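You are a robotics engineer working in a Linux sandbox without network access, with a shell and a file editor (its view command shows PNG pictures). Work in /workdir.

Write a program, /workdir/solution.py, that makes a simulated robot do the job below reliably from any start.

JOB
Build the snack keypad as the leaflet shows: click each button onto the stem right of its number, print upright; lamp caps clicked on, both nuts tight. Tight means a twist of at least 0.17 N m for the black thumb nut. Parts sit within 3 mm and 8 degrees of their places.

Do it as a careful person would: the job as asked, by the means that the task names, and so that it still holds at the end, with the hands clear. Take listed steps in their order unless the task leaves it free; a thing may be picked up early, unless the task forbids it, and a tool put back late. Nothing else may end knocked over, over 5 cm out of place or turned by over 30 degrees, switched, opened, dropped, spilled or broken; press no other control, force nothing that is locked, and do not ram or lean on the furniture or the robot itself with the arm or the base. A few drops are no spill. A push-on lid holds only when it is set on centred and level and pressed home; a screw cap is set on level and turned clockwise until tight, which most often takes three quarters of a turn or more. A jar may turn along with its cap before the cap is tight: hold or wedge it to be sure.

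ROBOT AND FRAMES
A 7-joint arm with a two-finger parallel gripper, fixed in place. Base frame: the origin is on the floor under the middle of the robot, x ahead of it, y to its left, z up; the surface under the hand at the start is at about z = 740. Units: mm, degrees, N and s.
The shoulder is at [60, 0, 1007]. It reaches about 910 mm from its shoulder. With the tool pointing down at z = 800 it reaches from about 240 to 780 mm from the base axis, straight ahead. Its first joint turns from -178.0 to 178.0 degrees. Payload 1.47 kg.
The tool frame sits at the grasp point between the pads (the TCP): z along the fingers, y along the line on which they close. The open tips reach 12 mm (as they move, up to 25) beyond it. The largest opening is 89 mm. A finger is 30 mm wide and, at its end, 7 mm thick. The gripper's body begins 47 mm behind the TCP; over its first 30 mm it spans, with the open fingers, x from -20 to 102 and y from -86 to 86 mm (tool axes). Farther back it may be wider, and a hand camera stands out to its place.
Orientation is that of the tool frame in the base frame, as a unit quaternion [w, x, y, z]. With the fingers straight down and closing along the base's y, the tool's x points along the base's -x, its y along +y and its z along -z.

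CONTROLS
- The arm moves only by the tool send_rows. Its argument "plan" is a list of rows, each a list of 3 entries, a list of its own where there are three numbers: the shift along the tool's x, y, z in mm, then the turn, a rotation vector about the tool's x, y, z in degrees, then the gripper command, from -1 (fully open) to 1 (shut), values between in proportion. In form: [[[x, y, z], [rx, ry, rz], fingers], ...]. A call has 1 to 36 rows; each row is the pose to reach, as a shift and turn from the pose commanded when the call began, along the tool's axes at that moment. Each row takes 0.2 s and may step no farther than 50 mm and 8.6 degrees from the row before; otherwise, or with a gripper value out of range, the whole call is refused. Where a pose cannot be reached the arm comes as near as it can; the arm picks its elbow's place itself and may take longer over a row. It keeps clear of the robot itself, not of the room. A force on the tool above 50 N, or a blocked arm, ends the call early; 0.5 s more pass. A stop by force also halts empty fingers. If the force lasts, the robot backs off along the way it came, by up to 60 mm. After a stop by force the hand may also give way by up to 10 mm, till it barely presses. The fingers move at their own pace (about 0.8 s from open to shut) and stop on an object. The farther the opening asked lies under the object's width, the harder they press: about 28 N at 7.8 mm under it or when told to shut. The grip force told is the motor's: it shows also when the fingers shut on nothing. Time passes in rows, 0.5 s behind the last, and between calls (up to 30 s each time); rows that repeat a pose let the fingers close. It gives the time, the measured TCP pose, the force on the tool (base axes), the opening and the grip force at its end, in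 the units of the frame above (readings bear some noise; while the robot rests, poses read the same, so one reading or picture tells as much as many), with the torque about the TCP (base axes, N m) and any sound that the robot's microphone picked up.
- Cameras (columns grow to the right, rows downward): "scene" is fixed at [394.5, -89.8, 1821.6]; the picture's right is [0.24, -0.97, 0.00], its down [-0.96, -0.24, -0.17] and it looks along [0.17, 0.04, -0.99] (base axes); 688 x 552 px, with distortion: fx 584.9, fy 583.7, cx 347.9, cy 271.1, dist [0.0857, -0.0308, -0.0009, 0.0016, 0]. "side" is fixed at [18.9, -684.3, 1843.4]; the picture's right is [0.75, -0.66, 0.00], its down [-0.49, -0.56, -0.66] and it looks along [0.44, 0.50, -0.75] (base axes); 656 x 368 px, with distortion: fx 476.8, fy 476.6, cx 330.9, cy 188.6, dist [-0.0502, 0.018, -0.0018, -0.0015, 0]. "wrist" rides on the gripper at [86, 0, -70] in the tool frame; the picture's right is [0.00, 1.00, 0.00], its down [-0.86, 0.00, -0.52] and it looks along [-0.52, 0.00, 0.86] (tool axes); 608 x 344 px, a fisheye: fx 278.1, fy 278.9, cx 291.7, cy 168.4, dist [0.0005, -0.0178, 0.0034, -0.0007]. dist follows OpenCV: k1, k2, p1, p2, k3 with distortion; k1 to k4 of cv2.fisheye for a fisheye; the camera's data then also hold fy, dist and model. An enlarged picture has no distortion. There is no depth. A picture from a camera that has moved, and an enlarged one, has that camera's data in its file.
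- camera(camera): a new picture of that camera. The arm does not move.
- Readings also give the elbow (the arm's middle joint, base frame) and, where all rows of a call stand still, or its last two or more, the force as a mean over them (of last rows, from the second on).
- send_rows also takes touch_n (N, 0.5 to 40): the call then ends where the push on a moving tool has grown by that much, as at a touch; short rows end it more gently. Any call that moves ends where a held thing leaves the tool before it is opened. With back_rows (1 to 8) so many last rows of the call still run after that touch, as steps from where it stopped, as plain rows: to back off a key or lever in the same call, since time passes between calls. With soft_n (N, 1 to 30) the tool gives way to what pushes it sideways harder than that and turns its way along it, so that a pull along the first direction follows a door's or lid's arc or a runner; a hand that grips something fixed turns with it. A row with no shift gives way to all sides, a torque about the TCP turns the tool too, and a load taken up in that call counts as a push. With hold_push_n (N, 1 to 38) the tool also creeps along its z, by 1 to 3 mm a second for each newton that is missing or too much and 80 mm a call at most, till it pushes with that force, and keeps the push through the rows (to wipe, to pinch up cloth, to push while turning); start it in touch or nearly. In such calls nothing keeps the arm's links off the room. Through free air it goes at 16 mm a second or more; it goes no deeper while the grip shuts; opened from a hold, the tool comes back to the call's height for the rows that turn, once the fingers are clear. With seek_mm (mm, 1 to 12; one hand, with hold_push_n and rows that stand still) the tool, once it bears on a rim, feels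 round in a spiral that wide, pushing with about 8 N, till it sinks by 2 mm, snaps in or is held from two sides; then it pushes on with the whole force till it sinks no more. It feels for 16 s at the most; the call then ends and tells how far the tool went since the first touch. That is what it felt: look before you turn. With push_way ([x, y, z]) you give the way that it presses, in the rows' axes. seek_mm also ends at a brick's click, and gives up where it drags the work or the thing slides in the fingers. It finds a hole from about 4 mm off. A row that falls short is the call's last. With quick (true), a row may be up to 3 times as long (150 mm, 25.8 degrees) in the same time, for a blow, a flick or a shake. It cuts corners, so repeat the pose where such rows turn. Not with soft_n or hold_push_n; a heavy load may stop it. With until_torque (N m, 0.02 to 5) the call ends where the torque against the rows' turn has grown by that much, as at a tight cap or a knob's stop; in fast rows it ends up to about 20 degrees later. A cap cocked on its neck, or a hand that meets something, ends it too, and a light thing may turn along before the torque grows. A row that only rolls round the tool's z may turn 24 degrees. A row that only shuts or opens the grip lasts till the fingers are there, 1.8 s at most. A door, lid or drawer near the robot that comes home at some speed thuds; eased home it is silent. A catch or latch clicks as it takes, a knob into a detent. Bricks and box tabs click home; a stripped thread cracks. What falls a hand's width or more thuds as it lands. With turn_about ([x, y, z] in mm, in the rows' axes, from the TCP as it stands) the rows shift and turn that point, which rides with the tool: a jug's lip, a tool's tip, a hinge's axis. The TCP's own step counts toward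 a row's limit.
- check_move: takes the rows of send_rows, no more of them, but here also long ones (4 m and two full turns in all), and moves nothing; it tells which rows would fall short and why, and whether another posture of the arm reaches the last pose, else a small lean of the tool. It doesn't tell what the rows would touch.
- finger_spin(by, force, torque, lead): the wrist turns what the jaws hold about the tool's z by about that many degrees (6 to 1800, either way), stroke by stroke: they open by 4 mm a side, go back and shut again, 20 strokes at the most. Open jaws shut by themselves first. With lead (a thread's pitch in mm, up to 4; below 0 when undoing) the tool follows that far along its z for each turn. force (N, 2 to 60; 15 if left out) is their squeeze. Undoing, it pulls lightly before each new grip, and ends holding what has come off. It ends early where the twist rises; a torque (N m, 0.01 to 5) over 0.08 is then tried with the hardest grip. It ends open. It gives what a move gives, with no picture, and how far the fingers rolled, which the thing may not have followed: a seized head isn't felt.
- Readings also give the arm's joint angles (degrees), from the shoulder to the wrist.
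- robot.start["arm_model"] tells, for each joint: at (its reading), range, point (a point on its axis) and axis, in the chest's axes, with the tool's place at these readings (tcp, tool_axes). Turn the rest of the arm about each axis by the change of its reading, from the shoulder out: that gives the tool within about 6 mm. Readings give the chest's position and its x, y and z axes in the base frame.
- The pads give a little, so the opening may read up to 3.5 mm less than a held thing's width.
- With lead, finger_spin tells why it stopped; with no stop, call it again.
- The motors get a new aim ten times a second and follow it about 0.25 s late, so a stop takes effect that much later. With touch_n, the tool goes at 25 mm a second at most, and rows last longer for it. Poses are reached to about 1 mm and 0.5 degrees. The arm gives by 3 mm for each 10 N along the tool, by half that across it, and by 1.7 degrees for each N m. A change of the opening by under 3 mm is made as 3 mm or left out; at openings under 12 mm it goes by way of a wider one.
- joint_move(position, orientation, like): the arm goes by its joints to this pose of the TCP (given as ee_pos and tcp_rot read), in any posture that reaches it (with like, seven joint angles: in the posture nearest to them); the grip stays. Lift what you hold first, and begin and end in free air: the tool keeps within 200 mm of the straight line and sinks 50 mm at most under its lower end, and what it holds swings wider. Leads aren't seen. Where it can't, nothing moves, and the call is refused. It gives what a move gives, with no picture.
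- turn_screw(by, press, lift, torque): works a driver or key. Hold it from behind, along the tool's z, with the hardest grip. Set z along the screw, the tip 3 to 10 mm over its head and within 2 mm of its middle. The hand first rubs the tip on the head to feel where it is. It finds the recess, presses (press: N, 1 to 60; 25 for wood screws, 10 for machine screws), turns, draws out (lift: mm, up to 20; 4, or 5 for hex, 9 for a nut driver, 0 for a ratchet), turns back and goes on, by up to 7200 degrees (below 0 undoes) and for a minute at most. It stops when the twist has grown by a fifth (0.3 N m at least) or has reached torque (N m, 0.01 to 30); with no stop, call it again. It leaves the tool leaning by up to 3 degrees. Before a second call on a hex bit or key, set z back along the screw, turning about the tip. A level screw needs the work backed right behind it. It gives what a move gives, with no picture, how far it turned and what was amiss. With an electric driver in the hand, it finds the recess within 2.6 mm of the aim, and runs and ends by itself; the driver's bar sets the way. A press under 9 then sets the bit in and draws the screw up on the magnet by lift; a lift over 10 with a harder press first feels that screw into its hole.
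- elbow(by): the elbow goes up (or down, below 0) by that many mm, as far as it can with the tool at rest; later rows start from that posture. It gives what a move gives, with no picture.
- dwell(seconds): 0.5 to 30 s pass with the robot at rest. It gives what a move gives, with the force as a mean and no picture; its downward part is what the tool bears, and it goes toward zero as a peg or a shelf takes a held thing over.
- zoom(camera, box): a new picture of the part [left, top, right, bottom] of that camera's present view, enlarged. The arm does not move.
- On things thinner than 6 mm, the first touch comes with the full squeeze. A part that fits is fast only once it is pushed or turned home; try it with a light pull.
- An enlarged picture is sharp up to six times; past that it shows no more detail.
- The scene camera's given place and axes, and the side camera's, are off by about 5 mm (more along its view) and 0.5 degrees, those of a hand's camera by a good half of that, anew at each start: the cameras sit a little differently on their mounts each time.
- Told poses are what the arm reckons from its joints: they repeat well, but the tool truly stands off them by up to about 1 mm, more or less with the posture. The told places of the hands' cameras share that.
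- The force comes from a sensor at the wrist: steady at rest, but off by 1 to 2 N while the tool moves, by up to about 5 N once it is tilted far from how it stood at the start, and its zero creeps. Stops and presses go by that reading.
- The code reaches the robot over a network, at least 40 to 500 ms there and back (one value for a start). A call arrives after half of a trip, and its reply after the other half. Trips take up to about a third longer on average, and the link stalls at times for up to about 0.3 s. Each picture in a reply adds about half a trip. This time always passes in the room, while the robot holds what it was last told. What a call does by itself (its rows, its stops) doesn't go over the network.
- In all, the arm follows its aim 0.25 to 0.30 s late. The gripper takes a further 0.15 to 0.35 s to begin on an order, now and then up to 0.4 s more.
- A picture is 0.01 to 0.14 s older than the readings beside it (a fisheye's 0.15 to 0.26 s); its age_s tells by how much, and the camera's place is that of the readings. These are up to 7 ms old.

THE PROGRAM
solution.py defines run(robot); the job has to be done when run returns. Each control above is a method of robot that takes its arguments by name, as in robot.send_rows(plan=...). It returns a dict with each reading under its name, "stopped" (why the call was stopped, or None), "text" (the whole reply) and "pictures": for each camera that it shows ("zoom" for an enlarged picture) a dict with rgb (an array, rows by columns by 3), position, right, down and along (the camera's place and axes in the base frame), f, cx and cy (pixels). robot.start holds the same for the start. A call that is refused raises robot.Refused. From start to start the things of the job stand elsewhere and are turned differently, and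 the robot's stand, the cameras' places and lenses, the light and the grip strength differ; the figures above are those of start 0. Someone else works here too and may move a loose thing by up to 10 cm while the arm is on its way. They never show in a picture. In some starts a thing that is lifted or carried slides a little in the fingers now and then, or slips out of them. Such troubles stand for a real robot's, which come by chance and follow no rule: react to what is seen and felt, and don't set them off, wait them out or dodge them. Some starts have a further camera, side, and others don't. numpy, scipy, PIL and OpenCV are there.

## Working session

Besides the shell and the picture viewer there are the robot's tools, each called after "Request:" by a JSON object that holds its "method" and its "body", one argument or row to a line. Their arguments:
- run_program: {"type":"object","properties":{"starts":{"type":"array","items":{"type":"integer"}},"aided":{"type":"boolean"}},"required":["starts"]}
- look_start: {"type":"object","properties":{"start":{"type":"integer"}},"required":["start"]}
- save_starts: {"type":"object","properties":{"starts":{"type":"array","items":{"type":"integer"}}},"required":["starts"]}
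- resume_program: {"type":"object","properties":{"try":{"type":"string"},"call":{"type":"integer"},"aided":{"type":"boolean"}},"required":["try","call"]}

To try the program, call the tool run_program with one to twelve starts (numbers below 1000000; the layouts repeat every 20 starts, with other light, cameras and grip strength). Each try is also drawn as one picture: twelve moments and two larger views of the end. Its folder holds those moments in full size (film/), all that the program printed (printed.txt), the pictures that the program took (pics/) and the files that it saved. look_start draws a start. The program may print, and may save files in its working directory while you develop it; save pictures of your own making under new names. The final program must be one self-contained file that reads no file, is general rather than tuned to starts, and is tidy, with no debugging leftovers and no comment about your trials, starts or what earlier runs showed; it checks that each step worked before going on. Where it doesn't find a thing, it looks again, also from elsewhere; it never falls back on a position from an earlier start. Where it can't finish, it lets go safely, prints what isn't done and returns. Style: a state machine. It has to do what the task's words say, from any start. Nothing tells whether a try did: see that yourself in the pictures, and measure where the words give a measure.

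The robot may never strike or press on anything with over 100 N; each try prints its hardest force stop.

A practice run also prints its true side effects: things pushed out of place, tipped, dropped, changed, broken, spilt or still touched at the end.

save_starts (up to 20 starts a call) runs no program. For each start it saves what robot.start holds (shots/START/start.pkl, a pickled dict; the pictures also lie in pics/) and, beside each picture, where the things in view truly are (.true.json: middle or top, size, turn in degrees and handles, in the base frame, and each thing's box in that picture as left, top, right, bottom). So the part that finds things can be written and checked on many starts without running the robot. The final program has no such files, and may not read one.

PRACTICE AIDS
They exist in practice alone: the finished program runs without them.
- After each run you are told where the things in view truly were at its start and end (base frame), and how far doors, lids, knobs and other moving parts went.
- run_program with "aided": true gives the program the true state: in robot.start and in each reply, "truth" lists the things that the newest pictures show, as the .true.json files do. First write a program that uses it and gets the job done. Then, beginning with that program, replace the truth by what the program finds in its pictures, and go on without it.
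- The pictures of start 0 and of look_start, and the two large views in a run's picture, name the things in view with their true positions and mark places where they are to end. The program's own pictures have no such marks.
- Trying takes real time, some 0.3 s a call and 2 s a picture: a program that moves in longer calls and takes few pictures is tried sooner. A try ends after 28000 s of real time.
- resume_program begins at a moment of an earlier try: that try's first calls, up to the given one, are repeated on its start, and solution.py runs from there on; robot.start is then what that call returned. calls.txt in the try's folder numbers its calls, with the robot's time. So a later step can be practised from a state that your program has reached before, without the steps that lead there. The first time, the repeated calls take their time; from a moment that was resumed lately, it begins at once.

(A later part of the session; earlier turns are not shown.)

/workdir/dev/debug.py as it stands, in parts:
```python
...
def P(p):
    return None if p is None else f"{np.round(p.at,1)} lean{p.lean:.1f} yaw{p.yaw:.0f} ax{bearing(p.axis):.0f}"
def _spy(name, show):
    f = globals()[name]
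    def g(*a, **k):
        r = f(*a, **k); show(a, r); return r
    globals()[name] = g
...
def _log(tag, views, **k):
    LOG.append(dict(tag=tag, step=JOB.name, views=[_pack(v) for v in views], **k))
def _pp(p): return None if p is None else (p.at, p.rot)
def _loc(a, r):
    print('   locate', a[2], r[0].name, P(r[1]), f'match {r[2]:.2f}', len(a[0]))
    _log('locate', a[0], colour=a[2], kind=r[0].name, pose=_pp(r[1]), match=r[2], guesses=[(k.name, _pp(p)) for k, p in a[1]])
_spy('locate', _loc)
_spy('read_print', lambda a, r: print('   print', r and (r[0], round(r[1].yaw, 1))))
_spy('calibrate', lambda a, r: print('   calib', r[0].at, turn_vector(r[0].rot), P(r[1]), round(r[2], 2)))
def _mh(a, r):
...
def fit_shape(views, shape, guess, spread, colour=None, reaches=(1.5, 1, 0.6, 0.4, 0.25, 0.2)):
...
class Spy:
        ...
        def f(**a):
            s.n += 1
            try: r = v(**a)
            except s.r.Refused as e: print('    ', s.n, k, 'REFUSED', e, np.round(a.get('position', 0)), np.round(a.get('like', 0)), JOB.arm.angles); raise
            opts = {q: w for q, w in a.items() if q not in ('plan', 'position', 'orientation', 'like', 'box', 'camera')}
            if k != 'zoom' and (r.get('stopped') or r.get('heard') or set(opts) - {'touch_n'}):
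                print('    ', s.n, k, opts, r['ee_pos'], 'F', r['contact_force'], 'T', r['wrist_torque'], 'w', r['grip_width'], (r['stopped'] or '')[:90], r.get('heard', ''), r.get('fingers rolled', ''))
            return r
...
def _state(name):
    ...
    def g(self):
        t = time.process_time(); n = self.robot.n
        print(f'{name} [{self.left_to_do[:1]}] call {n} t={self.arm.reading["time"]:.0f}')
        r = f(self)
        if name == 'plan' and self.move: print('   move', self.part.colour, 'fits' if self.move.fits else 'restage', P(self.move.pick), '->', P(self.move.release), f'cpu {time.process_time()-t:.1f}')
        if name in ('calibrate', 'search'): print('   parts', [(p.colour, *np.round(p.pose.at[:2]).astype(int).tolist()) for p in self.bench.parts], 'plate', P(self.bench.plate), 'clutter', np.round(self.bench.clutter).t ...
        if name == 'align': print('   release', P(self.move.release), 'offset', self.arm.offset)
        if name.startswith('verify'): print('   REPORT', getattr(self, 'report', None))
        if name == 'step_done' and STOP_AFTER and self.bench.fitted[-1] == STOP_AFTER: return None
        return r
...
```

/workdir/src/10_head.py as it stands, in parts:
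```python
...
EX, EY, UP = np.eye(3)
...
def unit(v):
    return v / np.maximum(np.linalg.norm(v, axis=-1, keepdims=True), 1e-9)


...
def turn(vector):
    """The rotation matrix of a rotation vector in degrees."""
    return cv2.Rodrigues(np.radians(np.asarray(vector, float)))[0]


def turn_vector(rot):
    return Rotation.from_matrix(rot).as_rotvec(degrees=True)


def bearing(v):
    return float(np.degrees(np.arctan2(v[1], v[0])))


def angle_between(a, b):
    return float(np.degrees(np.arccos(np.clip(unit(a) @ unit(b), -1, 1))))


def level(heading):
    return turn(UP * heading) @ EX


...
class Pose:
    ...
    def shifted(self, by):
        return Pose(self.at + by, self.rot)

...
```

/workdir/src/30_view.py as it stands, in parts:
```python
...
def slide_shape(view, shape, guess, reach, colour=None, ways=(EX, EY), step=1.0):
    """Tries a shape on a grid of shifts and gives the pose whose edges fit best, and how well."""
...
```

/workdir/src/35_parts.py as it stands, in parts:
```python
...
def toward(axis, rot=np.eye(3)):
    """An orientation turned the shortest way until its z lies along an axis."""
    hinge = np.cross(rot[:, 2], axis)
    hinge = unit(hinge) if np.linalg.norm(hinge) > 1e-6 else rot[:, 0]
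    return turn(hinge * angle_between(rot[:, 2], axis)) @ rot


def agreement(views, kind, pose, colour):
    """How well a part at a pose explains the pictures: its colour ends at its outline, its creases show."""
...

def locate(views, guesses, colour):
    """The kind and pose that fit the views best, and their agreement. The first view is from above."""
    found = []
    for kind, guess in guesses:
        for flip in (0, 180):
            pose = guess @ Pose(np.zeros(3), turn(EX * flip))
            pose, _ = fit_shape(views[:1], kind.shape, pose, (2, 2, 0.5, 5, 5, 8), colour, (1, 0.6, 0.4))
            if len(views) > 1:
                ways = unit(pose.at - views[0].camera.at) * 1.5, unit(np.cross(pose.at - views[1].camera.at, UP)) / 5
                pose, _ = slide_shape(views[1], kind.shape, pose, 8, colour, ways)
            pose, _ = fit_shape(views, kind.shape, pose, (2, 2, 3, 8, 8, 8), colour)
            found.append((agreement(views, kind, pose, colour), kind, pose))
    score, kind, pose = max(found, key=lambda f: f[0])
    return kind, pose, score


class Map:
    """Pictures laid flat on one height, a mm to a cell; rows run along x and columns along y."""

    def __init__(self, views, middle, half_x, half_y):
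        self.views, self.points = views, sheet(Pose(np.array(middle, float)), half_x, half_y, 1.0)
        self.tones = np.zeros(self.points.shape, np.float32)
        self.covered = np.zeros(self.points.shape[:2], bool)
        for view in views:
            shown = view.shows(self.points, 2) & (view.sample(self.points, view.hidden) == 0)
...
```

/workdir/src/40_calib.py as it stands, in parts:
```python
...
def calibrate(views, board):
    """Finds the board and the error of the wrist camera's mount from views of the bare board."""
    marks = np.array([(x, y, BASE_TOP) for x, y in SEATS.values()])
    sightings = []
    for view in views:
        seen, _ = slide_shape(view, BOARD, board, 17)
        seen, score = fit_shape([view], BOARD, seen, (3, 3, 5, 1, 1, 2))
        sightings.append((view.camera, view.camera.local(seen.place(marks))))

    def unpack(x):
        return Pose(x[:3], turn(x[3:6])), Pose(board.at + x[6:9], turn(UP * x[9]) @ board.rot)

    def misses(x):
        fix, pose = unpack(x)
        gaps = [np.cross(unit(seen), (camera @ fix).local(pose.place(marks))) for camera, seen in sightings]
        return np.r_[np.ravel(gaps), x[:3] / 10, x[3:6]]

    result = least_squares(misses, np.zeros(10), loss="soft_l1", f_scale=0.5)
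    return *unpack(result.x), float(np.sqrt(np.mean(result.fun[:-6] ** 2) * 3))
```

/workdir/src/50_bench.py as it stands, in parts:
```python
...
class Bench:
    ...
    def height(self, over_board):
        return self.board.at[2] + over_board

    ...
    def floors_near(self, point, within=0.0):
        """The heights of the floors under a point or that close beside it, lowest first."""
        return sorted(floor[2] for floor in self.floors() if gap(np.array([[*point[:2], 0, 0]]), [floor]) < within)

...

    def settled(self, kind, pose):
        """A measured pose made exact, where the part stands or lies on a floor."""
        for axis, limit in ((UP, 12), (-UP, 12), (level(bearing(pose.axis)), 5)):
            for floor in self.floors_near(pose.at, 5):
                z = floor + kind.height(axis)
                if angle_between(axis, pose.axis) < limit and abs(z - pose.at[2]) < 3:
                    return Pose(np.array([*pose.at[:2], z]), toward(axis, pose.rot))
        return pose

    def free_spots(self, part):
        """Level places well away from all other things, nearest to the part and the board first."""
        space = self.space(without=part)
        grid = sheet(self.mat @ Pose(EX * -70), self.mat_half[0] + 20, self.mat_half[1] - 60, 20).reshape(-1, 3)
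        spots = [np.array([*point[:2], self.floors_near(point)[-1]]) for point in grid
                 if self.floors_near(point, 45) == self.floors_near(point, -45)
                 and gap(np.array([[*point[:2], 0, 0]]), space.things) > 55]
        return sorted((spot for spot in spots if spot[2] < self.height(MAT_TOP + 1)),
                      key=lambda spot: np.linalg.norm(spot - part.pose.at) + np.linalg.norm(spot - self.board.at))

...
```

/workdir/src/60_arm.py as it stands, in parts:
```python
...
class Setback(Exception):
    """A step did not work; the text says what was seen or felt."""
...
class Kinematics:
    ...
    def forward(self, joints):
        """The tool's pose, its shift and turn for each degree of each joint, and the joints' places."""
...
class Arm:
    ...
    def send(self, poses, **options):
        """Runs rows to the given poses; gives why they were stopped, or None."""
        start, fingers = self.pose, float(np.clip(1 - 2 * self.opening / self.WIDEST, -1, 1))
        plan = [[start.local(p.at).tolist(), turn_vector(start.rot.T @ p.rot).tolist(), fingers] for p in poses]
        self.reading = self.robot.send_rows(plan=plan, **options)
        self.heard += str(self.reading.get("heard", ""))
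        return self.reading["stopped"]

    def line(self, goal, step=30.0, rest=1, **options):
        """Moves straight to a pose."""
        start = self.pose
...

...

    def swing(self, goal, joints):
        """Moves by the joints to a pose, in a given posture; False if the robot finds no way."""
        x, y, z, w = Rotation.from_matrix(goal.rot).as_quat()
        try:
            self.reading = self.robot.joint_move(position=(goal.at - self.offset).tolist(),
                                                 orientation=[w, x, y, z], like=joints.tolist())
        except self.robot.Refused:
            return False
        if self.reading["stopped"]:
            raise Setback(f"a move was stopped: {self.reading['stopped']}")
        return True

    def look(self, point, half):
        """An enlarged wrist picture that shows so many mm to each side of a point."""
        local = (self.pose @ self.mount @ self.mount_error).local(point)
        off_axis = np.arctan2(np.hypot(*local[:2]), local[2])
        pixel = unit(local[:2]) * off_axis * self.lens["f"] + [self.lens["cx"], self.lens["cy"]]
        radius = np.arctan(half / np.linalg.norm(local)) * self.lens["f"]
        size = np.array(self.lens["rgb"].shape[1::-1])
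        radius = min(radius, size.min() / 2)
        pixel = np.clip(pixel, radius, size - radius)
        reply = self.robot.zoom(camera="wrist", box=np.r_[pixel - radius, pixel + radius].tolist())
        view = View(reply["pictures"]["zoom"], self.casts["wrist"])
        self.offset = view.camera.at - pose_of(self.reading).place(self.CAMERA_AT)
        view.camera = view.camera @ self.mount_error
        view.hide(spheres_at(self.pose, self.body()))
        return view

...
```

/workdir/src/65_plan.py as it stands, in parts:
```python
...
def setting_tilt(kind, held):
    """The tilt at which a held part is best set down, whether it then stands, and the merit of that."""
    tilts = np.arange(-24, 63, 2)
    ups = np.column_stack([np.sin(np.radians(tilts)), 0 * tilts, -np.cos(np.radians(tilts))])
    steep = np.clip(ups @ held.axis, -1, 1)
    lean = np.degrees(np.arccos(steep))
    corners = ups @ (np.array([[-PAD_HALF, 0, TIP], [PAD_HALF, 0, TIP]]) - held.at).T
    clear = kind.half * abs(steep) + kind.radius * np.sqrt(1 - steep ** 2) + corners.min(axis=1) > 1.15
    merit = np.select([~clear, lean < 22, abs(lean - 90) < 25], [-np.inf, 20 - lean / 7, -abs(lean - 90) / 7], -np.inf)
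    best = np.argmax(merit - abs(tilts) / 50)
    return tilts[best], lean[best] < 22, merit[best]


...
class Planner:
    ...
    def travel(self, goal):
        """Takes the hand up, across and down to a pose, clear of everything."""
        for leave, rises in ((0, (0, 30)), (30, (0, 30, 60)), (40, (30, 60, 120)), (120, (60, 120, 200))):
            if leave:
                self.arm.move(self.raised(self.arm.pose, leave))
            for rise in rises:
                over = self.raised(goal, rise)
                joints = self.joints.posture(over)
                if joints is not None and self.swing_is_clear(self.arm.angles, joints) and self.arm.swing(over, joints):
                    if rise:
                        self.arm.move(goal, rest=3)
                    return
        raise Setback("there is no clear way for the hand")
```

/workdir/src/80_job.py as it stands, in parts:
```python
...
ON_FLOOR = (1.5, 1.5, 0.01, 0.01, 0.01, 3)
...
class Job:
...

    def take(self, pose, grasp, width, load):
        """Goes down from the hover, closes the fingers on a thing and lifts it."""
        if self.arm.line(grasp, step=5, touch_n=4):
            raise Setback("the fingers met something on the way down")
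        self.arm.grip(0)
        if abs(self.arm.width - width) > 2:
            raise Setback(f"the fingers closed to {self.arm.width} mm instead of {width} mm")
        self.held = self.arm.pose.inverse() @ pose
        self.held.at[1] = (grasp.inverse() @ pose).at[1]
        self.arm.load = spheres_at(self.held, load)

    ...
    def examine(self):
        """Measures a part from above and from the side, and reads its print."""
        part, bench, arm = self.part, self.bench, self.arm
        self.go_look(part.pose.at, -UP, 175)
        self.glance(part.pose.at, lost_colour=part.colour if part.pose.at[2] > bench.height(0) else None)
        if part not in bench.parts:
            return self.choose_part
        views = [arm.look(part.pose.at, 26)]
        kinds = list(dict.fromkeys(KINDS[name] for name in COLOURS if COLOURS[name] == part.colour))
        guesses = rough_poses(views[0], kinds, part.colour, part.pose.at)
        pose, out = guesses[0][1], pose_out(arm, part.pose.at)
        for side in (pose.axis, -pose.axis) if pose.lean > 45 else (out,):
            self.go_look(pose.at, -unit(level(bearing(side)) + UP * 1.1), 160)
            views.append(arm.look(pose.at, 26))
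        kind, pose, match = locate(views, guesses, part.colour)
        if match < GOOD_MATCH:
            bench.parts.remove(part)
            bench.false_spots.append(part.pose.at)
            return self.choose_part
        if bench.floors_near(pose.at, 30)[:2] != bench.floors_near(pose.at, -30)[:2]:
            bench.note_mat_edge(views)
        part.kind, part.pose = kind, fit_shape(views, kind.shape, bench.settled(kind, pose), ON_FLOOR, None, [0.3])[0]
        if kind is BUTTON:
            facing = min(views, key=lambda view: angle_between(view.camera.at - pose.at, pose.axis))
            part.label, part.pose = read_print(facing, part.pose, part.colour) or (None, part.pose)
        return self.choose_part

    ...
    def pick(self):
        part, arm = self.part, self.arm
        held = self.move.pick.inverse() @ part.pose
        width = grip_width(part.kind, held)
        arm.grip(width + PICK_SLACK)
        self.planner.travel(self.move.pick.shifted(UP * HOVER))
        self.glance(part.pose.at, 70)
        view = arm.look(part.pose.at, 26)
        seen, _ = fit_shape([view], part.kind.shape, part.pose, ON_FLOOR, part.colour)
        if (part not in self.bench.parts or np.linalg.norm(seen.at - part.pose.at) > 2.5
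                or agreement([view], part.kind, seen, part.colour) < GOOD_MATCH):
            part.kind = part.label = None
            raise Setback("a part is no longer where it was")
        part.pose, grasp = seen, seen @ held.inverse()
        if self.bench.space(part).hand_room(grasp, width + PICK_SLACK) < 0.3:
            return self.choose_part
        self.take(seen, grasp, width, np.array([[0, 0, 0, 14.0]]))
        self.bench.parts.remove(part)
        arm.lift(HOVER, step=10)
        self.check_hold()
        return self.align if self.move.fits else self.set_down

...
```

View /workdir/runs/016_start31/film.png

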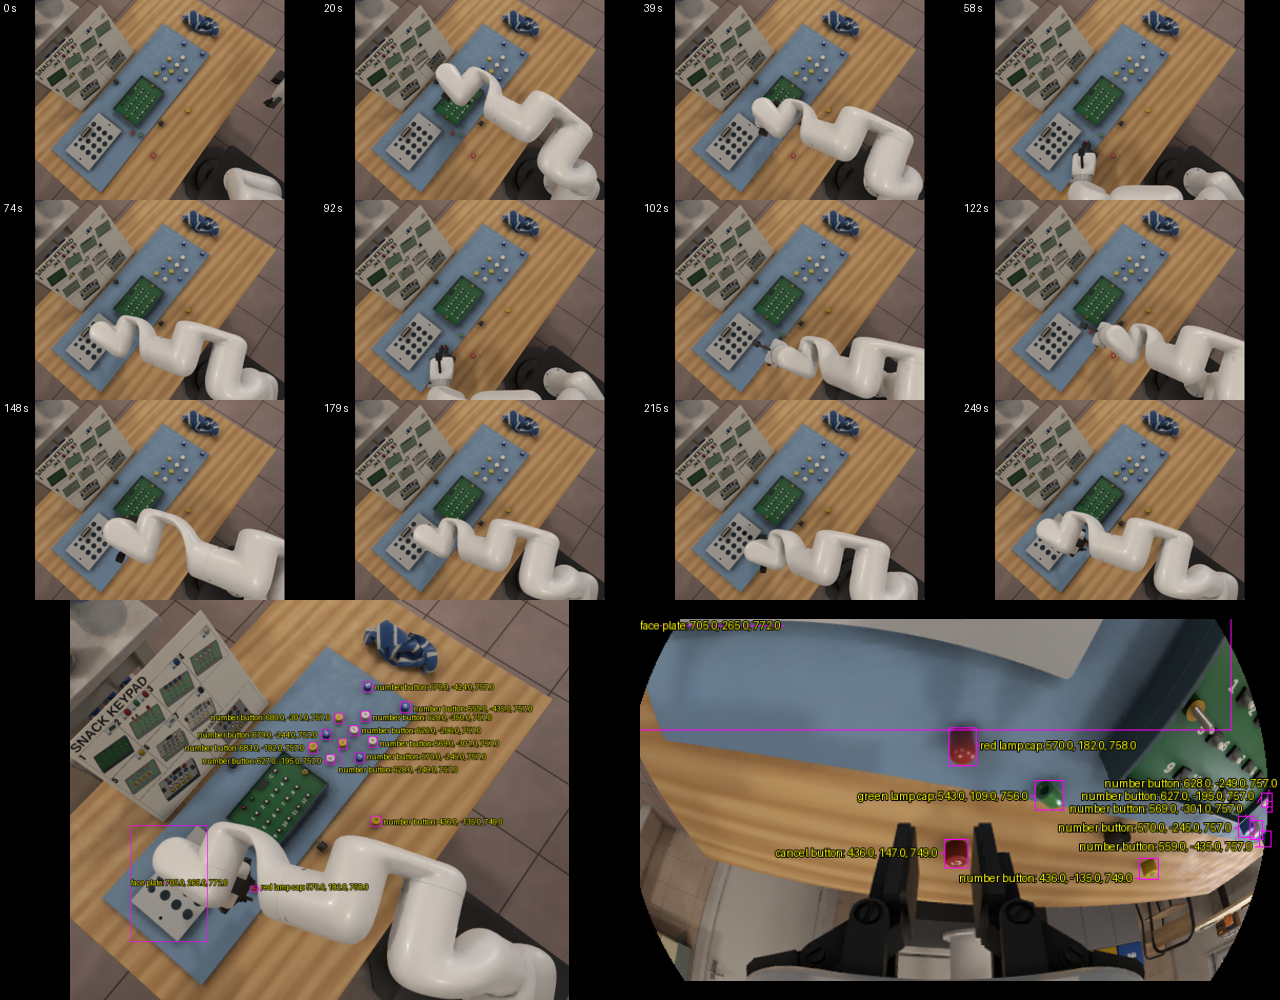

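```bash
cd /workdir; python3 - <<'E'
p='src/35_parts.py'; s=open(p).read()
a=s.index("def locate("); b=s.index("class Map:")
s=s[:a]+'''def locate(views, guesses, colour, settled):
    """The kind and pose that fit the views best, and their agreement. The first view is from above.

    settled gives the nearest pose in which a part rests flat on a floor, which is the likelier one.
    """
    found = []
    for (kind, guess), flip in itertools.product(guesses, (0, 180)):
        pose = guess @ Pose(np.zeros(3), turn(EX * flip))
        pose, _ = fit_shape(views[:1], kind.shape, pose, (2, 2, 0.5, 5, 5, 8), colour, (1, 0.6, 0.4))
        ways = unit(pose.at - views[0].camera.at) * 1.5, unit(np.cross(pose.at - views[1].camera.at, UP)) / 5
        pose, _ = slide_shape(views[1], kind.shape, pose, 8, colour, ways)
        pose, _ = fit_shape(views, kind.shape, pose, (2, 2, 3, 8, 8, 8), colour)
        found.append((agreement(views, kind, pose, colour) - 0.1 - 0.2 * (pose.lean > 150), kind, pose))
        flat = settled(kind, pose)
        if flat:
            free, _ = fit_shape(views, kind.shape, flat, (1.5, 1.5, 0.25, 0.01, 0.01, 3), colour, (0.6, 0.4, 0.25))
            found.append((agreement(views, kind, free, colour), kind, Pose(np.r_[free.at[:2], flat.at[2]], free.rot)))
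    score, kind, pose = max(found, key=lambda f: f[0])
    return kind, pose, score


'''+s[b:]
open(p,'w').write(s)

p='src/50_bench.py'; s=open(p).read()
a=s.index("    def settled("); b=s.index("    def free_spots")
s=s[:a]+'''    def settled(self, kind, pose):
        """The pose next to a measured one in which a part stands or lies flat on a floor, or None."""
        for axis, limit in ((UP, 12), (-UP, 12), (level(bearing(pose.axis)), 7)):
            if angle_between(axis, pose.axis) < limit:
                z = min(np.add(self.floors_near(pose.at, 5), kind.height(axis)), key=lambda z: abs(z - pose.at[2]))
                return Pose(np.array([*pose.at[:2], z]), toward(axis, pose.rot))
        return None

'''+s[b:]
open(p,'w').write(s)

p='src/80_job.py'; s=open(p).read()
s=s.replace("locate(views, guesses, part.colour)","locate(views, guesses, part.colour, bench.settled)")
s=s.replace("part.kind, part.pose = kind, fit_shape(views, kind.shape, bench.settled(kind, pose), ON_FLOOR, None, [0.3])[0]","part.kind, part.pose = kind, pose")
s=s.replace('''        if self.arm.line(grasp, step=5, touch_n=4):
            raise''','''        self.arm.line(grasp.shifted(-UP * deeper), step=5, touch_n=4)
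        if self.arm.pose.at[2] - grasp.at[2] > 1.5:
            raise''')
s=s.replace("def take(self, pose, grasp, width, load):","def take(self, pose, grasp, width, load, deeper=0.0):")
s=s.replace("np.array([[0, 0, 0, 14.0]]))","np.array([[0, 0, 0, 14.0]]), deeper=0.8 * (seen.lean > 1))")
open(p,'w').write(s)

p='src/65_plan.py'; s=open(p).read()
s=s.replace("lean < 22","lean < 25").replace("lean[best] < 22","lean[best] < 25")
s=s.replace(''' and self.arm.swing(over, joints):
''',''':
                    self.arm.swing(over, joints)
''')
open(p,'w').write(s)

p='src/60_arm.py'; s=open(p).read()
a=s.index("    def swing("); b=s.index("    def look(")
s=s[:a]+'''    def swing(self, goal, joints):
        """Moves by the joints to a pose, in a given posture; by rows on the same way if that is refused."""
        x, y, z, w = Rotation.from_matrix(goal.rot).as_quat()
        try:
            self.reading = self.robot.joint_move(position=(goal.at - self.offset).tolist(),
                                                 orientation=[w, x, y, z], like=joints.tolist())
        except self.robot.Refused:
            count = 2 + int(abs(joints - self.angles).max() / 3.5)
            path = [self.joints.forward(angles)[0] for angles in np.linspace(self.angles, joints, count)[1:]]
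            path += [goal] * 3
            for first in range(0, len(path), 20):
                if self.send(path[first:first + 20]):
                    break
        if self.reading["stopped"]:
            raise Setback(f"a move was stopped: {self.reading['stopped']}")

'''+s[b:]
open(p,'w').write(s)

p='src/40_calib.py'; s=open(p).read()
s=s.replace("return np.r_[np.ravel(gaps), x[:3] / 10, x[3:6]]","return np.r_[np.ravel(gaps), x[:3] / 10, x[3:6], x[8] * 2]").replace("result.fun[:-6]","result.fun[:-7]")
open(p,'w').write(s)

p='dev/debug.py'; s=open(p).read()
s=s.replace("_spy('calibrate', lambda a, r: print('   calib', r[0].at, turn_vector(r[0].rot), P(r[1]), round(r[2], 2)))","_spy('calibrate', lambda a, r: (print('   calib', r[0].at, turn_vector(r[0].rot), P(r[1]), round(r[2], 2)), _log('calib', a[0], kind='board', guess=_pp(a[1]), pose=_pp(r[1]))))")
s=s.replace("        if name == 'align':","        if name == 'pick' and self.held is not None: print('   held', P(self.held), 'w', self.arm.width, 'q', np.round(self.arm.angles))\n        if name == 'align':")
s=s.replace("match=r[2], guesses","match=r[2], board=_pp(JOB.bench.board), mat=_pp(JOB.bench.mat), mat_half=JOB.bench.mat_half, guesses")
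open(p,'w').write(s)
E
echo 'STOP_AFTER="4"' > dev/stop.py; bash dev/build.sh dev/debug.py dev/stop.py
```

```text
1655 solution.py
```

Request:
{"method": "run_program", "body": {
  "starts": [7,1,31,25]
}}

```text
start 7: the program ran to its end; ended at 694 s after 439 calls; force stops 0; side effects: none; picture: runs/017_start7/film.png
truly, at the start (base frame, mm): face plate middle [655.0, 215.0, 772.0], turned -90.0 degrees; number button middle [648.0, -302.0, 757.0], turned 131.0 degrees; number button middle [632.0, -473.0, 757.0], turned 48.0 degrees; number button middle [454.0, -292.0, 751.0], turned 72.0 degrees; number button middle [358.0, -363.0, 749.0], turned -119.0 degrees; number button middle [519.0, -351.0, 757.0], turned -99.0 degrees; number button middle [577.0, -245.0, 757.0], turned -75.0 degrees; number button middle [576.0, -346.0, 757.0], turned -99.0 degrees; number button middle [611.0, -423.0, 757.0], turned -64.0 degrees; number button middle [449.0, -206.0, 751.0], turned -91.0 degrees; number button middle [630.0, -351.0, 757.0], turned -93.0 degrees; number button middle [578.0, -299.0, 757.0], turned -75.0 degrees; number button middle [684.0, -216.0, 757.0], turned -18.0 degrees; cancel button middle [490.0, 106.0, 757.0], turned -68.0 degrees; red lamp cap middle [488.0, 49.0, 755.0], turned 9.0 degrees; green lamp cap middle [441.0, 209.0, 747.0], turned 166.0 degrees
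truly, at the end (base frame, mm): face plate middle [655.0, 215.0, 772.0], turned -90.0 degrees; number button middle [630.0, -13.0, 784.0], turned -89.0 degrees; number button middle [525.0, -429.0, 757.0], turned -11.0 degrees; number button middle [454.0, -292.0, 751.0], turned 72.0 degrees; number button middle [358.0, -363.0, 749.0], turned -119.0 degrees; number button middle [520.0, -351.0, 757.0], turned -99.0 degrees; number button middle [577.0, -245.0, 757.0], turned -75.0 degrees; number button middle [577.0, -346.0, 757.0], turned -99.0 degrees; number button middle [611.0, -423.0, 757.0], turned -64.0 degrees; number button middle [449.0, -206.0, 751.0], turned -91.0 degrees; number button middle [631.0, -351.0, 757.0], turned -93.0 degrees; number button middle [578.0, -299.0, 757.0], turned -75.0 degrees; number button middle [684.0, -216.0, 757.0], turned -18.0 degrees; cancel button middle [665.0, -127.0, 784.0], turned -91.0 degrees; red lamp cap middle [665.0, -4.0, 784.0], turned -105.0 degrees; green lamp cap middle [665.0, -34.0, 784.0], turned 19.0 degrees
3 match 0.82 3
   print ('2', -63.1)
plan [['2']] call 382 t=591
   move blue restage [ 507.7 -436.   777.8] lean166.0 yaw-153 ax27 -> [ 514.4 -433.8  780.2] lean118.0 yaw28 ax28 cpu 0.7
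pick [['2']] call 382 t=591
   fit pick button [ 0.65  0.25 -0.  ] [-0.    0.    0.24] score 0.72 agree 0.95
   held [-11.    0.   20.5] lean103.9 yaw-43 ax-0 w 21.6 q [-56.  37.  10.  92.  10.  48.  98.]
set_down [['2']] call 389 t=605
     391 joint_move REFUSED it found no way there; nothing moved [ 515. -433.  855.] [ -91.   49.   39.   94.   43.   54. -119.] [-55.7  34.3   9.3  90.9  10.6  52.   98.5]
     399 send_rows {'touch_n': 1.5} [514.3, -433.3, 778.6] F [-0.3, -0.2, 0.3] T [0.09, -0.14, 0.02] w 21.6 stopped in row 5: the force on the tool changed by as much as was asked; the commanded pos  
examine [['2']] call 401 t=632
   locate blue button [ 524.8 -427.6  757.8] lean180.0 yaw-2 ax-78 match 0.87 2
   print None
plan [['2']] call 410 t=646
   move blue restage [ 534.1 -436.9  779.5] lean172.0 yaw-45 ax135 -> [ 512.8 -434.6  781.7] lean118.0 yaw28 ax28 cpu 0.4
pick [['2']] call 410 t=646
   fit pick button [ 0.1   0.08 -0.  ] [-0.  0. -0.] score 0.01 agree -0.06
2: a part is no longer where it was
recover [['2']] call 414 t=652
examine [['2']] call 416 t=657
   locate blue button [ 570.5 -469.1  758.4] lean6.0 yaw0 ax88 match 0.67 2
   print ('2', 31.6)
plan [['2']] call 421 t=663
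   move blue restage [ 570.5 -469.1  777.1] lean180.0 yaw-90 ax0 -> [ 528.3 -428.6  776.5] lean174.0 yaw-42 ax138 cpu 0.7
pick [['2']] call 421 t=663
   fit pick button [-0.49 -0.21 -0.  ] [ 0.   -0.    0.23] score 0.34 agree 0.74
   held [-0.3  0.  17.8] lean173.8 yaw-122 ax-180 w 22.1 q [-41.  56.  -3.  57.   3.  68.  46.]
set_down [['2']] call 428 t=678
     432 send_rows {'touch_n': 1.5} [526.7, -428.6, 777.7] F [0.0, -0.2, 0.2] T [0.03, 0.0, 0.0] w 22.1 stopped in row 3: the force on the tool changed by as much as was asked; the commanded pos  
examine [['2']] call 434 t=688
   locate blue button [ 527.3 -427.6  757.8] lean0.0 yaw3 ax180 match 0.88 2
   print ('2', 79.1)
plan [['2']] call 439 t=694
2: it could not be brought to its seat
   move blue restage [ 570.5 -469.1  777.1] lean180.0 yaw-90 ax0 -> [ 528.3 -428.6  776.5] lean174.0 yaw-42 ax138 cpu 0.0
give_up [['2']] call 439 t=694
Not done: 2, 3, 4, 5, 6, 7, 8, 9, 10, 11, 12, plate, left nut, right nut
END ['2', '3', '4', '5', '6', '7', '8', '9', '10', '11', '12', 'plate', 'left nut', 'right nut'] calls 439 cpu 51 t 693.8

start 1: the program ran to its end; ended at 188 s after 135 calls; force stops 0; side effects: none; picture: runs/017_start1/film.png
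truly, at the start (base frame, mm): face plate middle [755.0, 315.0, 772.0], turned -90.0 degrees; number button middle [729.0, -194.0, 757.0], turned -115.0 degrees; number button middle [763.0, -294.0, 757.0], turned 83.0 degrees; number button middle [620.0, -195.0, 757.0], turned -93.0 degrees; number button middle [622.0, -304.0, 757.0], turned -105.0 degrees; number button middle [551.0, -241.0, 751.0], turned 85.0 degrees; number button middle [681.0, -113.0, 757.0], turned 156.0 degrees; number button middle [676.0, -246.0, 757.0], turned -99.0 degrees; number button middle [678.0, -300.0, 757.0], turned -108.0 degrees; number button middle [593.0, -71.0, 757.0], turned 69.0 degrees; number button middle [730.0, -251.0, 757.0], turned -93.0 degrees; number button middle [678.0, -199.0, 757.0], turned -75.0 degrees; number button middle [761.0, -113.0, 757.0], turned 175.0 degrees; cancel button middle [587.0, 293.0, 757.0], turned -125.0 degrees; red lamp cap middle [587.0, 205.0, 755.0], turned 32.0 degrees; green lamp cap middle [611.0, 105.0, 755.0], turned -145.0 degrees
truly, at the end (base frame, mm): face plate middle [755.0, 315.0, 772.0], turned -90.0 degrees; number button middle [729.0, -194.0, 757.0], turned -115.0 degrees; number button middle [763.0, -294.0, 757.0], turned 83.0 degrees; number button middle [620.0, -195.0, 757.0], turned -93.0 degrees; number button middle [622.0, -304.0, 757.0], turned -105.0 degrees; number button middle [551.0, -241.0, 751.0], turned 85.0 degrees; number button middle [681.0, -113.0, 757.0], turned 156.0 degrees; number button middle [676.0, -246.0, 757.0], turned -99.0 degrees; number button middle [678.0, -300.0, 757.0], turned -108.0 degrees; number button middle [593.0, -71.0, 757.0], turned 69.0 degrees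; number button middle [730.0, -251.0, 757.0], turned -93.0 degrees; number button middle [678.0, -199.0, 757.0], turned -75.0 degrees; number button middle [761.0, -113.0, 757.0], turned 175.0 degrees; cancel button middle [587.0, 293.0, 757.0], turned -125.0 degrees; red lamp cap middle [526.0, 168.0, 750.0], turned 156.0 degrees; green lamp cap middle [610.0, 106.0, 755.0], turned 125.0 degrees
34.7 170.5 770.2] lean180.0 yaw15 ax0 -> [534.5 171.9 770.2] lean180.0 yaw20 ax0 cpu 1.5
pick [['red cap']] call 81 t=116
   fit pick cap [ 0.36 -0.02 -0.  ] [-0.    0.   -0.07] score 0.58 agree 0.61
   held [-9.9  0.  19.3] lean180.0 yaw14 ax-46 w 14.8 q [ 18.  19.   2. 120.  -1.  41.   5.]
set_down [['red cap']] call 88 t=127
     92 send_rows {'touch_n': 1.5} [535.1, 172.7, 770.4] F [0.0, -0.3, 0.4] T [0.05, -0.01, 0.0] w 14.8 stopped in row 3: the force on the tool changed by as much as was asked; the commanded pos  
examine [['red cap']] call 94 t=136
   locate red cap [525.2 168.6 750.6] lean0.0 yaw1 ax111 match 0.59 2
plan [['red cap']] call 99 t=140
   move red restage [534.9 171.2 770.2] lean180.0 yaw15 ax0 -> [534.5 171.9 770.2] lean180.0 yaw20 ax0 cpu 1.5
pick [['red cap']] call 99 t=140
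   fit pick cap [-0.38  0.16 -0.  ] [-0.    0.   -0.02] score 0.60 agree 0.62
   held [-9.8 -0.  19.6] lean179.9 yaw14 ax-83 w 14.8 q [ 19.  19.   1. 120.  -0.  42.   5.]
set_down [['red cap']] call 106 t=151
     110 send_rows {'touch_n': 1.5} [535.0, 172.6, 770.2] F [-0.2, -0.2, 0.1] T [0.01, -0.03, 0.0] w 14.8 stopped in row 4: the force on the tool changed by as much as was asked; the commanded pos  
examine [['red cap']] call 112 t=160
   locate red cap [524.7 168.6 750.6] lean0.0 yaw1 ax81 match 0.62 2
plan [['red cap']] call 117 t=164
   move red restage [534.3 171.2 770.2] lean180.0 yaw15 ax0 -> [534.5 171.9 770.2] lean180.0 yaw20 ax0 cpu 1.5
pick [['red cap']] call 117 t=164
   fit pick cap [ 0.38  0.02 -0.  ] [-0.    0.   -0.13] score 0.60 agree 0.62
   held [-9.6 -0.  19.4] lean179.8 yaw14 ax-128 w 14.8 q [ 18.  19.   2. 120.  -1.  42.   6.]
set_down [['red cap']] call 124 t=175
     128 send_rows {'touch_n': 1.5} [534.4, 171.5, 770.3] F [-0.5, -0.4, 0.3] T [0.05, -0.05, 0.0] w 14.8 stopped in row 5: the force on the tool changed by as much as was asked; the commanded pos  
examine [['red cap']] call 130 t=184
   locate red cap [524.3 167.7 749.2] lean2.0 yaw1 ax21 match 0.57 2
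plan [['red cap']] call 135 t=188
red cap: it could not be brought to its seat
   move red restage [534.3 171.2 770.2] lean180.0 yaw15 ax0 -> [534.5 171.9 770.2] lean180.0 yaw20 ax0 cpu 0.0
give_up [['red cap']] call 135 t=188
Not done: red cap, green cap, C, 1, 2, 3, 4, 5, 6, 7, 8, 9, 10, 11, 12, plate, left nut, right nut
END ['red cap', 'green cap', 'C', '1', '2', '3', '4', '5', '6', '7', '8', '9', '10', '11', '12', 'plate', 'left nut', 'right nut'] calls 135 cpu 21 t 187.9

start 31: the program ran to its end; ended at 573 s after 379 calls; force stops 0; side effects: panel key1 is still touched; picture: runs/017_start31/film.png
truly, at the start (base frame, mm): face plate middle [705.0, 265.0, 772.0], turned -90.0 degrees; number button middle [679.0, -244.0, 757.0], turned -115.0 degrees; number button middle [675.0, -424.0, 757.0], turned 156.0 degrees; number button middle [570.0, -245.0, 757.0], turned -93.0 degrees; number button middle [559.0, -435.0, 757.0], turned 65.0 degrees; number button middle [569.0, -301.0, 757.0], turned -99.0 degrees; number button middle [627.0, -195.0, 757.0], turned -75.0 degrees; number button middle [626.0, -296.0, 757.0], turned -99.0 degrees; number button middle [628.0, -350.0, 757.0], turned -108.0 degrees; number button middle [436.0, -135.0, 749.0], turned 108.0 degrees; number button middle [680.0, -301.0, 757.0], turned -93.0 degrees; number button middle [628.0, -249.0, 757.0], turned -75.0 degrees; number button middle [683.0, -192.0, 757.0], turned -103.0 degrees; cancel button middle [436.0, 147.0, 749.0], turned 62.0 degrees; red lamp cap middle [586.0, 127.0, 755.0], turned -104.0 degrees; green lamp cap middle [544.0, 108.0, 755.0], turned -152.0 degrees
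truly, at the end (base frame, mm): face plate middle [705.0, 265.0, 772.0], turned -90.0 degrees; number button middle [680.0, 37.0, 785.0], turned -89.0 degrees; number button middle [675.0, -424.0, 757.0], turned 156.0 degrees; number button middle [570.0, -245.0, 757.0], turned -93.0 degrees; number button middle [559.0, -435.0, 757.0], turned 65.0 degrees; number button middle [570.0, -301.0, 757.0], turned -99.0 degrees; number button middle [627.0, -195.0, 757.0], turned -75.0 degrees; number button middle [627.0, -296.0, 757.0], turned -99.0 degrees; number button middle [629.0, -350.0, 757.0], turned -108.0 degrees; number button middle [436.0, -135.0, 749.0], turned 108.0 degrees; number button middle [681.0, -301.0, 757.0], turned -93.0 degrees; number button middle [629.0, -249.0, 757.0], turned -75.0 degrees; number button middle [684.0, -192.0, 757.0], turned -103.0 degrees; cancel button middle [715.0, -76.0, 784.0], turned -88.0 degrees; red lamp cap middle [714.0, 47.0, 784.0], turned 134.0 degrees; green lamp cap middle [714.0, 17.0, 784.0], turned 111.0 degrees
 809.1] lean180.0 yaw0 ax179 offset [ 0.62 -1.05  0.14]
click [['1']] call 341 t=512
     345 send_rows {'touch_n': 2} [684.1, 36.9, 811.7] F [-0.5, -0.9, 1.4] T [0.14, 0.03, 0.0] w 21.9 stopped in row 6: the force on the tool changed by as much as was asked; the commanded pos  
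     346 send_rows {'hold_push_n': 4, 'soft_n': 1} [683.4, 36.7, 811.0] F [-1.3, -0.8, 4.8] T [0.13, 0.09, 0.0] w 21.9   
     347 send_rows {'hold_push_n': 16} [686.1, 37.0, 807.7] F [-2.4, -0.3, 13.8] T [0.13, 0.17, -0.03] w 21.9   
     348 send_rows {'hold_push_n': 24} [688.4, 37.7, 806.0] F [-2.8, 0.2, 21.4] T [0.12, 0.1, 0.01] w 21.9   
1: it did not click
recover [['1']] call 348 t=526
set_down [['1']] call 349 t=527
     355 send_rows {'touch_n': 1.5} [479.3, -203.5, 774.3] F [-0.3, -1.0, 1.8] T [0.15, -0.05, 0.0] w 21.9 stopped in row 4: the force on the tool changed by as much as was asked; the commanded pos  
examine [['1']] call 357 t=542
   locate blue button [ 466.4 -198.   749.5] lean0.0 yaw1 ax10 match 0.86 2
   print ('1', -23.9)
plan [['1']] call 362 t=546
   move blue fits [ 466.4 -198.   773.3] lean180.0 yaw-24 ax-170 -> [680.6  37.  808. ] lean180.0 yaw0 ax179 cpu 0.4
pick [['1']] call 362 t=546
   fit pick button [-0.39 -0.04  0.  ] [ 0.    0.   -0.01] score 0.70 agree 0.80
   held [ 0.  -0.  23.7] lean180.0 yaw0 ax-15 w 21.9 q [-26.  10.   0. 132.  -0.  38.  -2.]
align [['1']] call 369 t=556
   print ('1', -1.0)
   hold [ 0.  -0.  23.7] lean180.0 yaw0 ax-15 -> [-1.7 -0.4 26.1] lean180.0 yaw-1 ax-4 0.86
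   fit align STEM [-1.35  0.31  0.  ] [-0. -0.  0.] score 0.70 None
   release [681.   36.9 810.3] lean180.0 yaw-1 ax179 offset [ 0.68 -0.52  0.52]
click [['1']] call 372 t=560
     376 send_rows {'touch_n': 2} [679.5, 37.7, 813.1] F [-1.0, -0.5, 1.7] T [0.08, 0.0, -0.01] w 21.9 stopped in row 5: the force on the tool changed by as much as was asked; the commanded pos  
     377 send_rows {'hold_push_n': 4, 'soft_n': 1} [678.7, 37.4, 812.2] F [-1.7, -0.7, 4.7] T [0.09, 0.09, -0.01] w 21.9   
     378 send_rows {'hold_push_n': 16} [679.8, 37.2, 807.2] F [-6.2, -0.7, 16.3] T [0.01, 0.2, -0.01] w 21.9   
     379 send_rows {'hold_push_n': 24} [680.2, 37.3, 806.5] F [-10.8, -1.3, 24.0] T [0.03, 0.29, 0.0] w 21.9   
1: it did not click
give_up [['1']] call 379 t=573
Not done: 1, 2, 3, 4, 5, 6, 7, 8, 9, 10, 11, 12, plate, left nut, right nut
END ['1', '2', '3', '4', '5', '6', '7', '8', '9', '10', '11', '12', 'plate', 'left nut', 'right nut'] calls 379 cpu 33 t 573.0

start 25: the program ran to its end; ended at 570 s after 364 calls; force stops 0; side effects: none; picture: runs/017_start25/film.png
truly, at the start (base frame, mm): face plate middle [655.0, 215.0, 772.0], turned -90.0 degrees; number button middle [629.0, -294.0, 757.0], turned -115.0 degrees; number button middle [628.0, -445.0, 757.0], turned -84.0 degrees; number button middle [464.0, -286.0, 753.0], turned 23.0 degrees; number button middle [359.0, -392.0, 749.0], turned 43.0 degrees; number button middle [452.0, -363.0, 751.0], turned -86.0 degrees; number button middle [577.0, -245.0, 757.0], turned -75.0 degrees; number button middle [576.0, -346.0, 757.0], turned -99.0 degrees; number button middle [578.0, -400.0, 757.0], turned -108.0 degrees; number button middle [377.0, -144.0, 749.0], turned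 23.0 degrees; number button middle [625.0, -362.0, 757.0], turned 138.0 degrees; number button middle [578.0, -299.0, 757.0], turned -75.0 degrees; number button middle [660.0, -249.0, 757.0], turned 14.0 degrees; cancel button middle [528.0, 82.0, 757.0], turned 28.0 degrees; red lamp cap middle [412.0, 44.0, 747.0], turned 178.0 degrees; green lamp cap middle [404.0, 119.0, 747.0], turned -136.0 degrees
truly, at the end (base frame, mm): face plate middle [655.0, 215.0, 772.0], turned -90.0 degrees; number button middle [629.0, -294.0, 757.0], turned -115.0 degrees; number button middle [628.0, -445.0, 757.0], turned -84.0 degrees; number button middle [464.0, -286.0, 753.0], turned 23.0 degrees; number button middle [359.0, -392.0, 749.0], turned 43.0 degrees; number button middle [452.0, -363.0, 751.0], turned -86.0 degrees; number button middle [577.0, -245.0, 757.0], turned -75.0 degrees; number button middle [576.0, -346.0, 757.0], turned -99.0 degrees; number button middle [578.0, -400.0, 757.0], turned -108.0 degrees; number button middle [377.0, -144.0, 749.0], turned 23.0 degrees; number button middle [625.0, -362.0, 757.0], turned 138.0 degrees; number button middle [578.0, -299.0, 757.0], turned -75.0 degrees; number button middle [660.0, -249.0, 757.0], turned 14.0 degrees; cancel button middle [523.0, 111.0, 757.0], turned -170.0 degrees; red lamp cap middle [665.0, -4.0, 784.0], turned 147.0 degrees; green lamp cap middle [665.0, -34.0, 784.0], turned 142.0 degrees
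d', 524, 117)] plate [656.6 216.2 765.3] lean0.0 yaw0 ax-154 clutter [[555.0, 534.0, 810.0, 79.0, 95.0, 5.0, 0.0], [727.0, 535.0, 810.0, 73.0, 95.0, 5.0, 0.0], [615.0, -618.0, 810.0, 44.0, 83.0, 5.0, 2.0]] {'wrist': array([ 0.01, -0.02]), 'scene': array([ 0.05, -0.  ])}
examine [['C']] call 349 t=554
   locate red cap [523.3 114.8 758. ] lean0.0 yaw-0 ax-108 match 0.35 2
search [['C']] call 354 t=559
   parts [('yellow', 379, -144), ('yellow', 628, -362), ('yellow', 579, -301), ('blue', 624, -447), ('blue', 625, -299), ('yellow', 657, -252), ('white', 456, -363), ('white', 580, -346), ('white', 582, -399), ('white', 580, -244), ('black', 733, -244), ('black', 504, 289), ('blue', 359, -392), ('blue', 470, -288), ('black', 339, -456), ('white', 729, -609)] plate [656.6 216.2 765.3] lean0.0 yaw0 ax-154 clutter [[594.0, 536.0, 810.0, 94.0, 105.0, 5.0, -2.0], [614.0, -619.0, 810.0, 44.0, 85.0, 5.0, 2.0]] {'wrist': array([ 0.01, -0.02]), 'scene': array([ 0.05, -0.  ])}
search [['C']] call 359 t=562
   parts [('yellow', 378, -145), ('yellow', 628, -362), ('yellow', 579, -301), ('blue', 624, -447), ('blue', 625, -298), ('yellow', 657, -252), ('white', 456, -364), ('white', 580, -346), ('white', 582, -399), ('white', 580, -244), ('black', 733, -244), ('black', 504, 289), ('blue', 361, -392), ('blue', 470, -288), ('white', 729, -609)] plate [656.6 216.2 765.3] lean0.0 yaw0 ax-155 clutter [[555.0, 534.0, 810.0, 80.0, 96.0, 5.0, 0.0], [727.0, 535.0, 810.0, 73.0, 95.0, 5.0, 0.0], [615.0, -618.0, 810.0, 44.0, 83.0, 5.0, -2.0]] {'wrist': array([ 0.01, -0.02]), 'scene': array([ 0.05, -0.  ])}
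search [['C']] call 364 t=569
C: it is nowhere to be seen
   parts [('yellow', 378, -145), ('yellow', 628, -362), ('yellow', 579, -301), ('blue', 624, -447), ('blue', 625, -298), ('yellow', 657, -252), ('white', 456, -364), ('white', 580, -346), ('white', 582, -399), ('white', 580, -244), ('black', 733, -244), ('black', 504, 289), ('blue', 361, -392), ('blue', 470, -288), ('white', 729, -609)] plate [656.6 216.2 765.3] lean0.0 yaw0 ax-155 clutter [[555.0, 534.0, 810.0, 80.0, 96.0, 5.0, 0.0], [727.0, 535.0, 810.0, 73.0, 95.0, 5.0, 0.0], [615.0, -618.0, 810.0, 44.0, 83.0, 5.0, -2.0]] {'wrist': array([ 0.01, -0.02]), 'scene': array([ 0.05, -0.  ])}
give_up [['C']] call 364 t=569
Not done: C, 1, 2, 3, 4, 5, 6, 7, 8, 9, 10, 11, 12, plate, left nut, right nut
END ['C', '1', '2', '3', '4', '5', '6', '7', '8', '9', '10', '11', '12', 'plate', 'left nut', 'right nut'] calls 364 cpu 47 t 568.9
```

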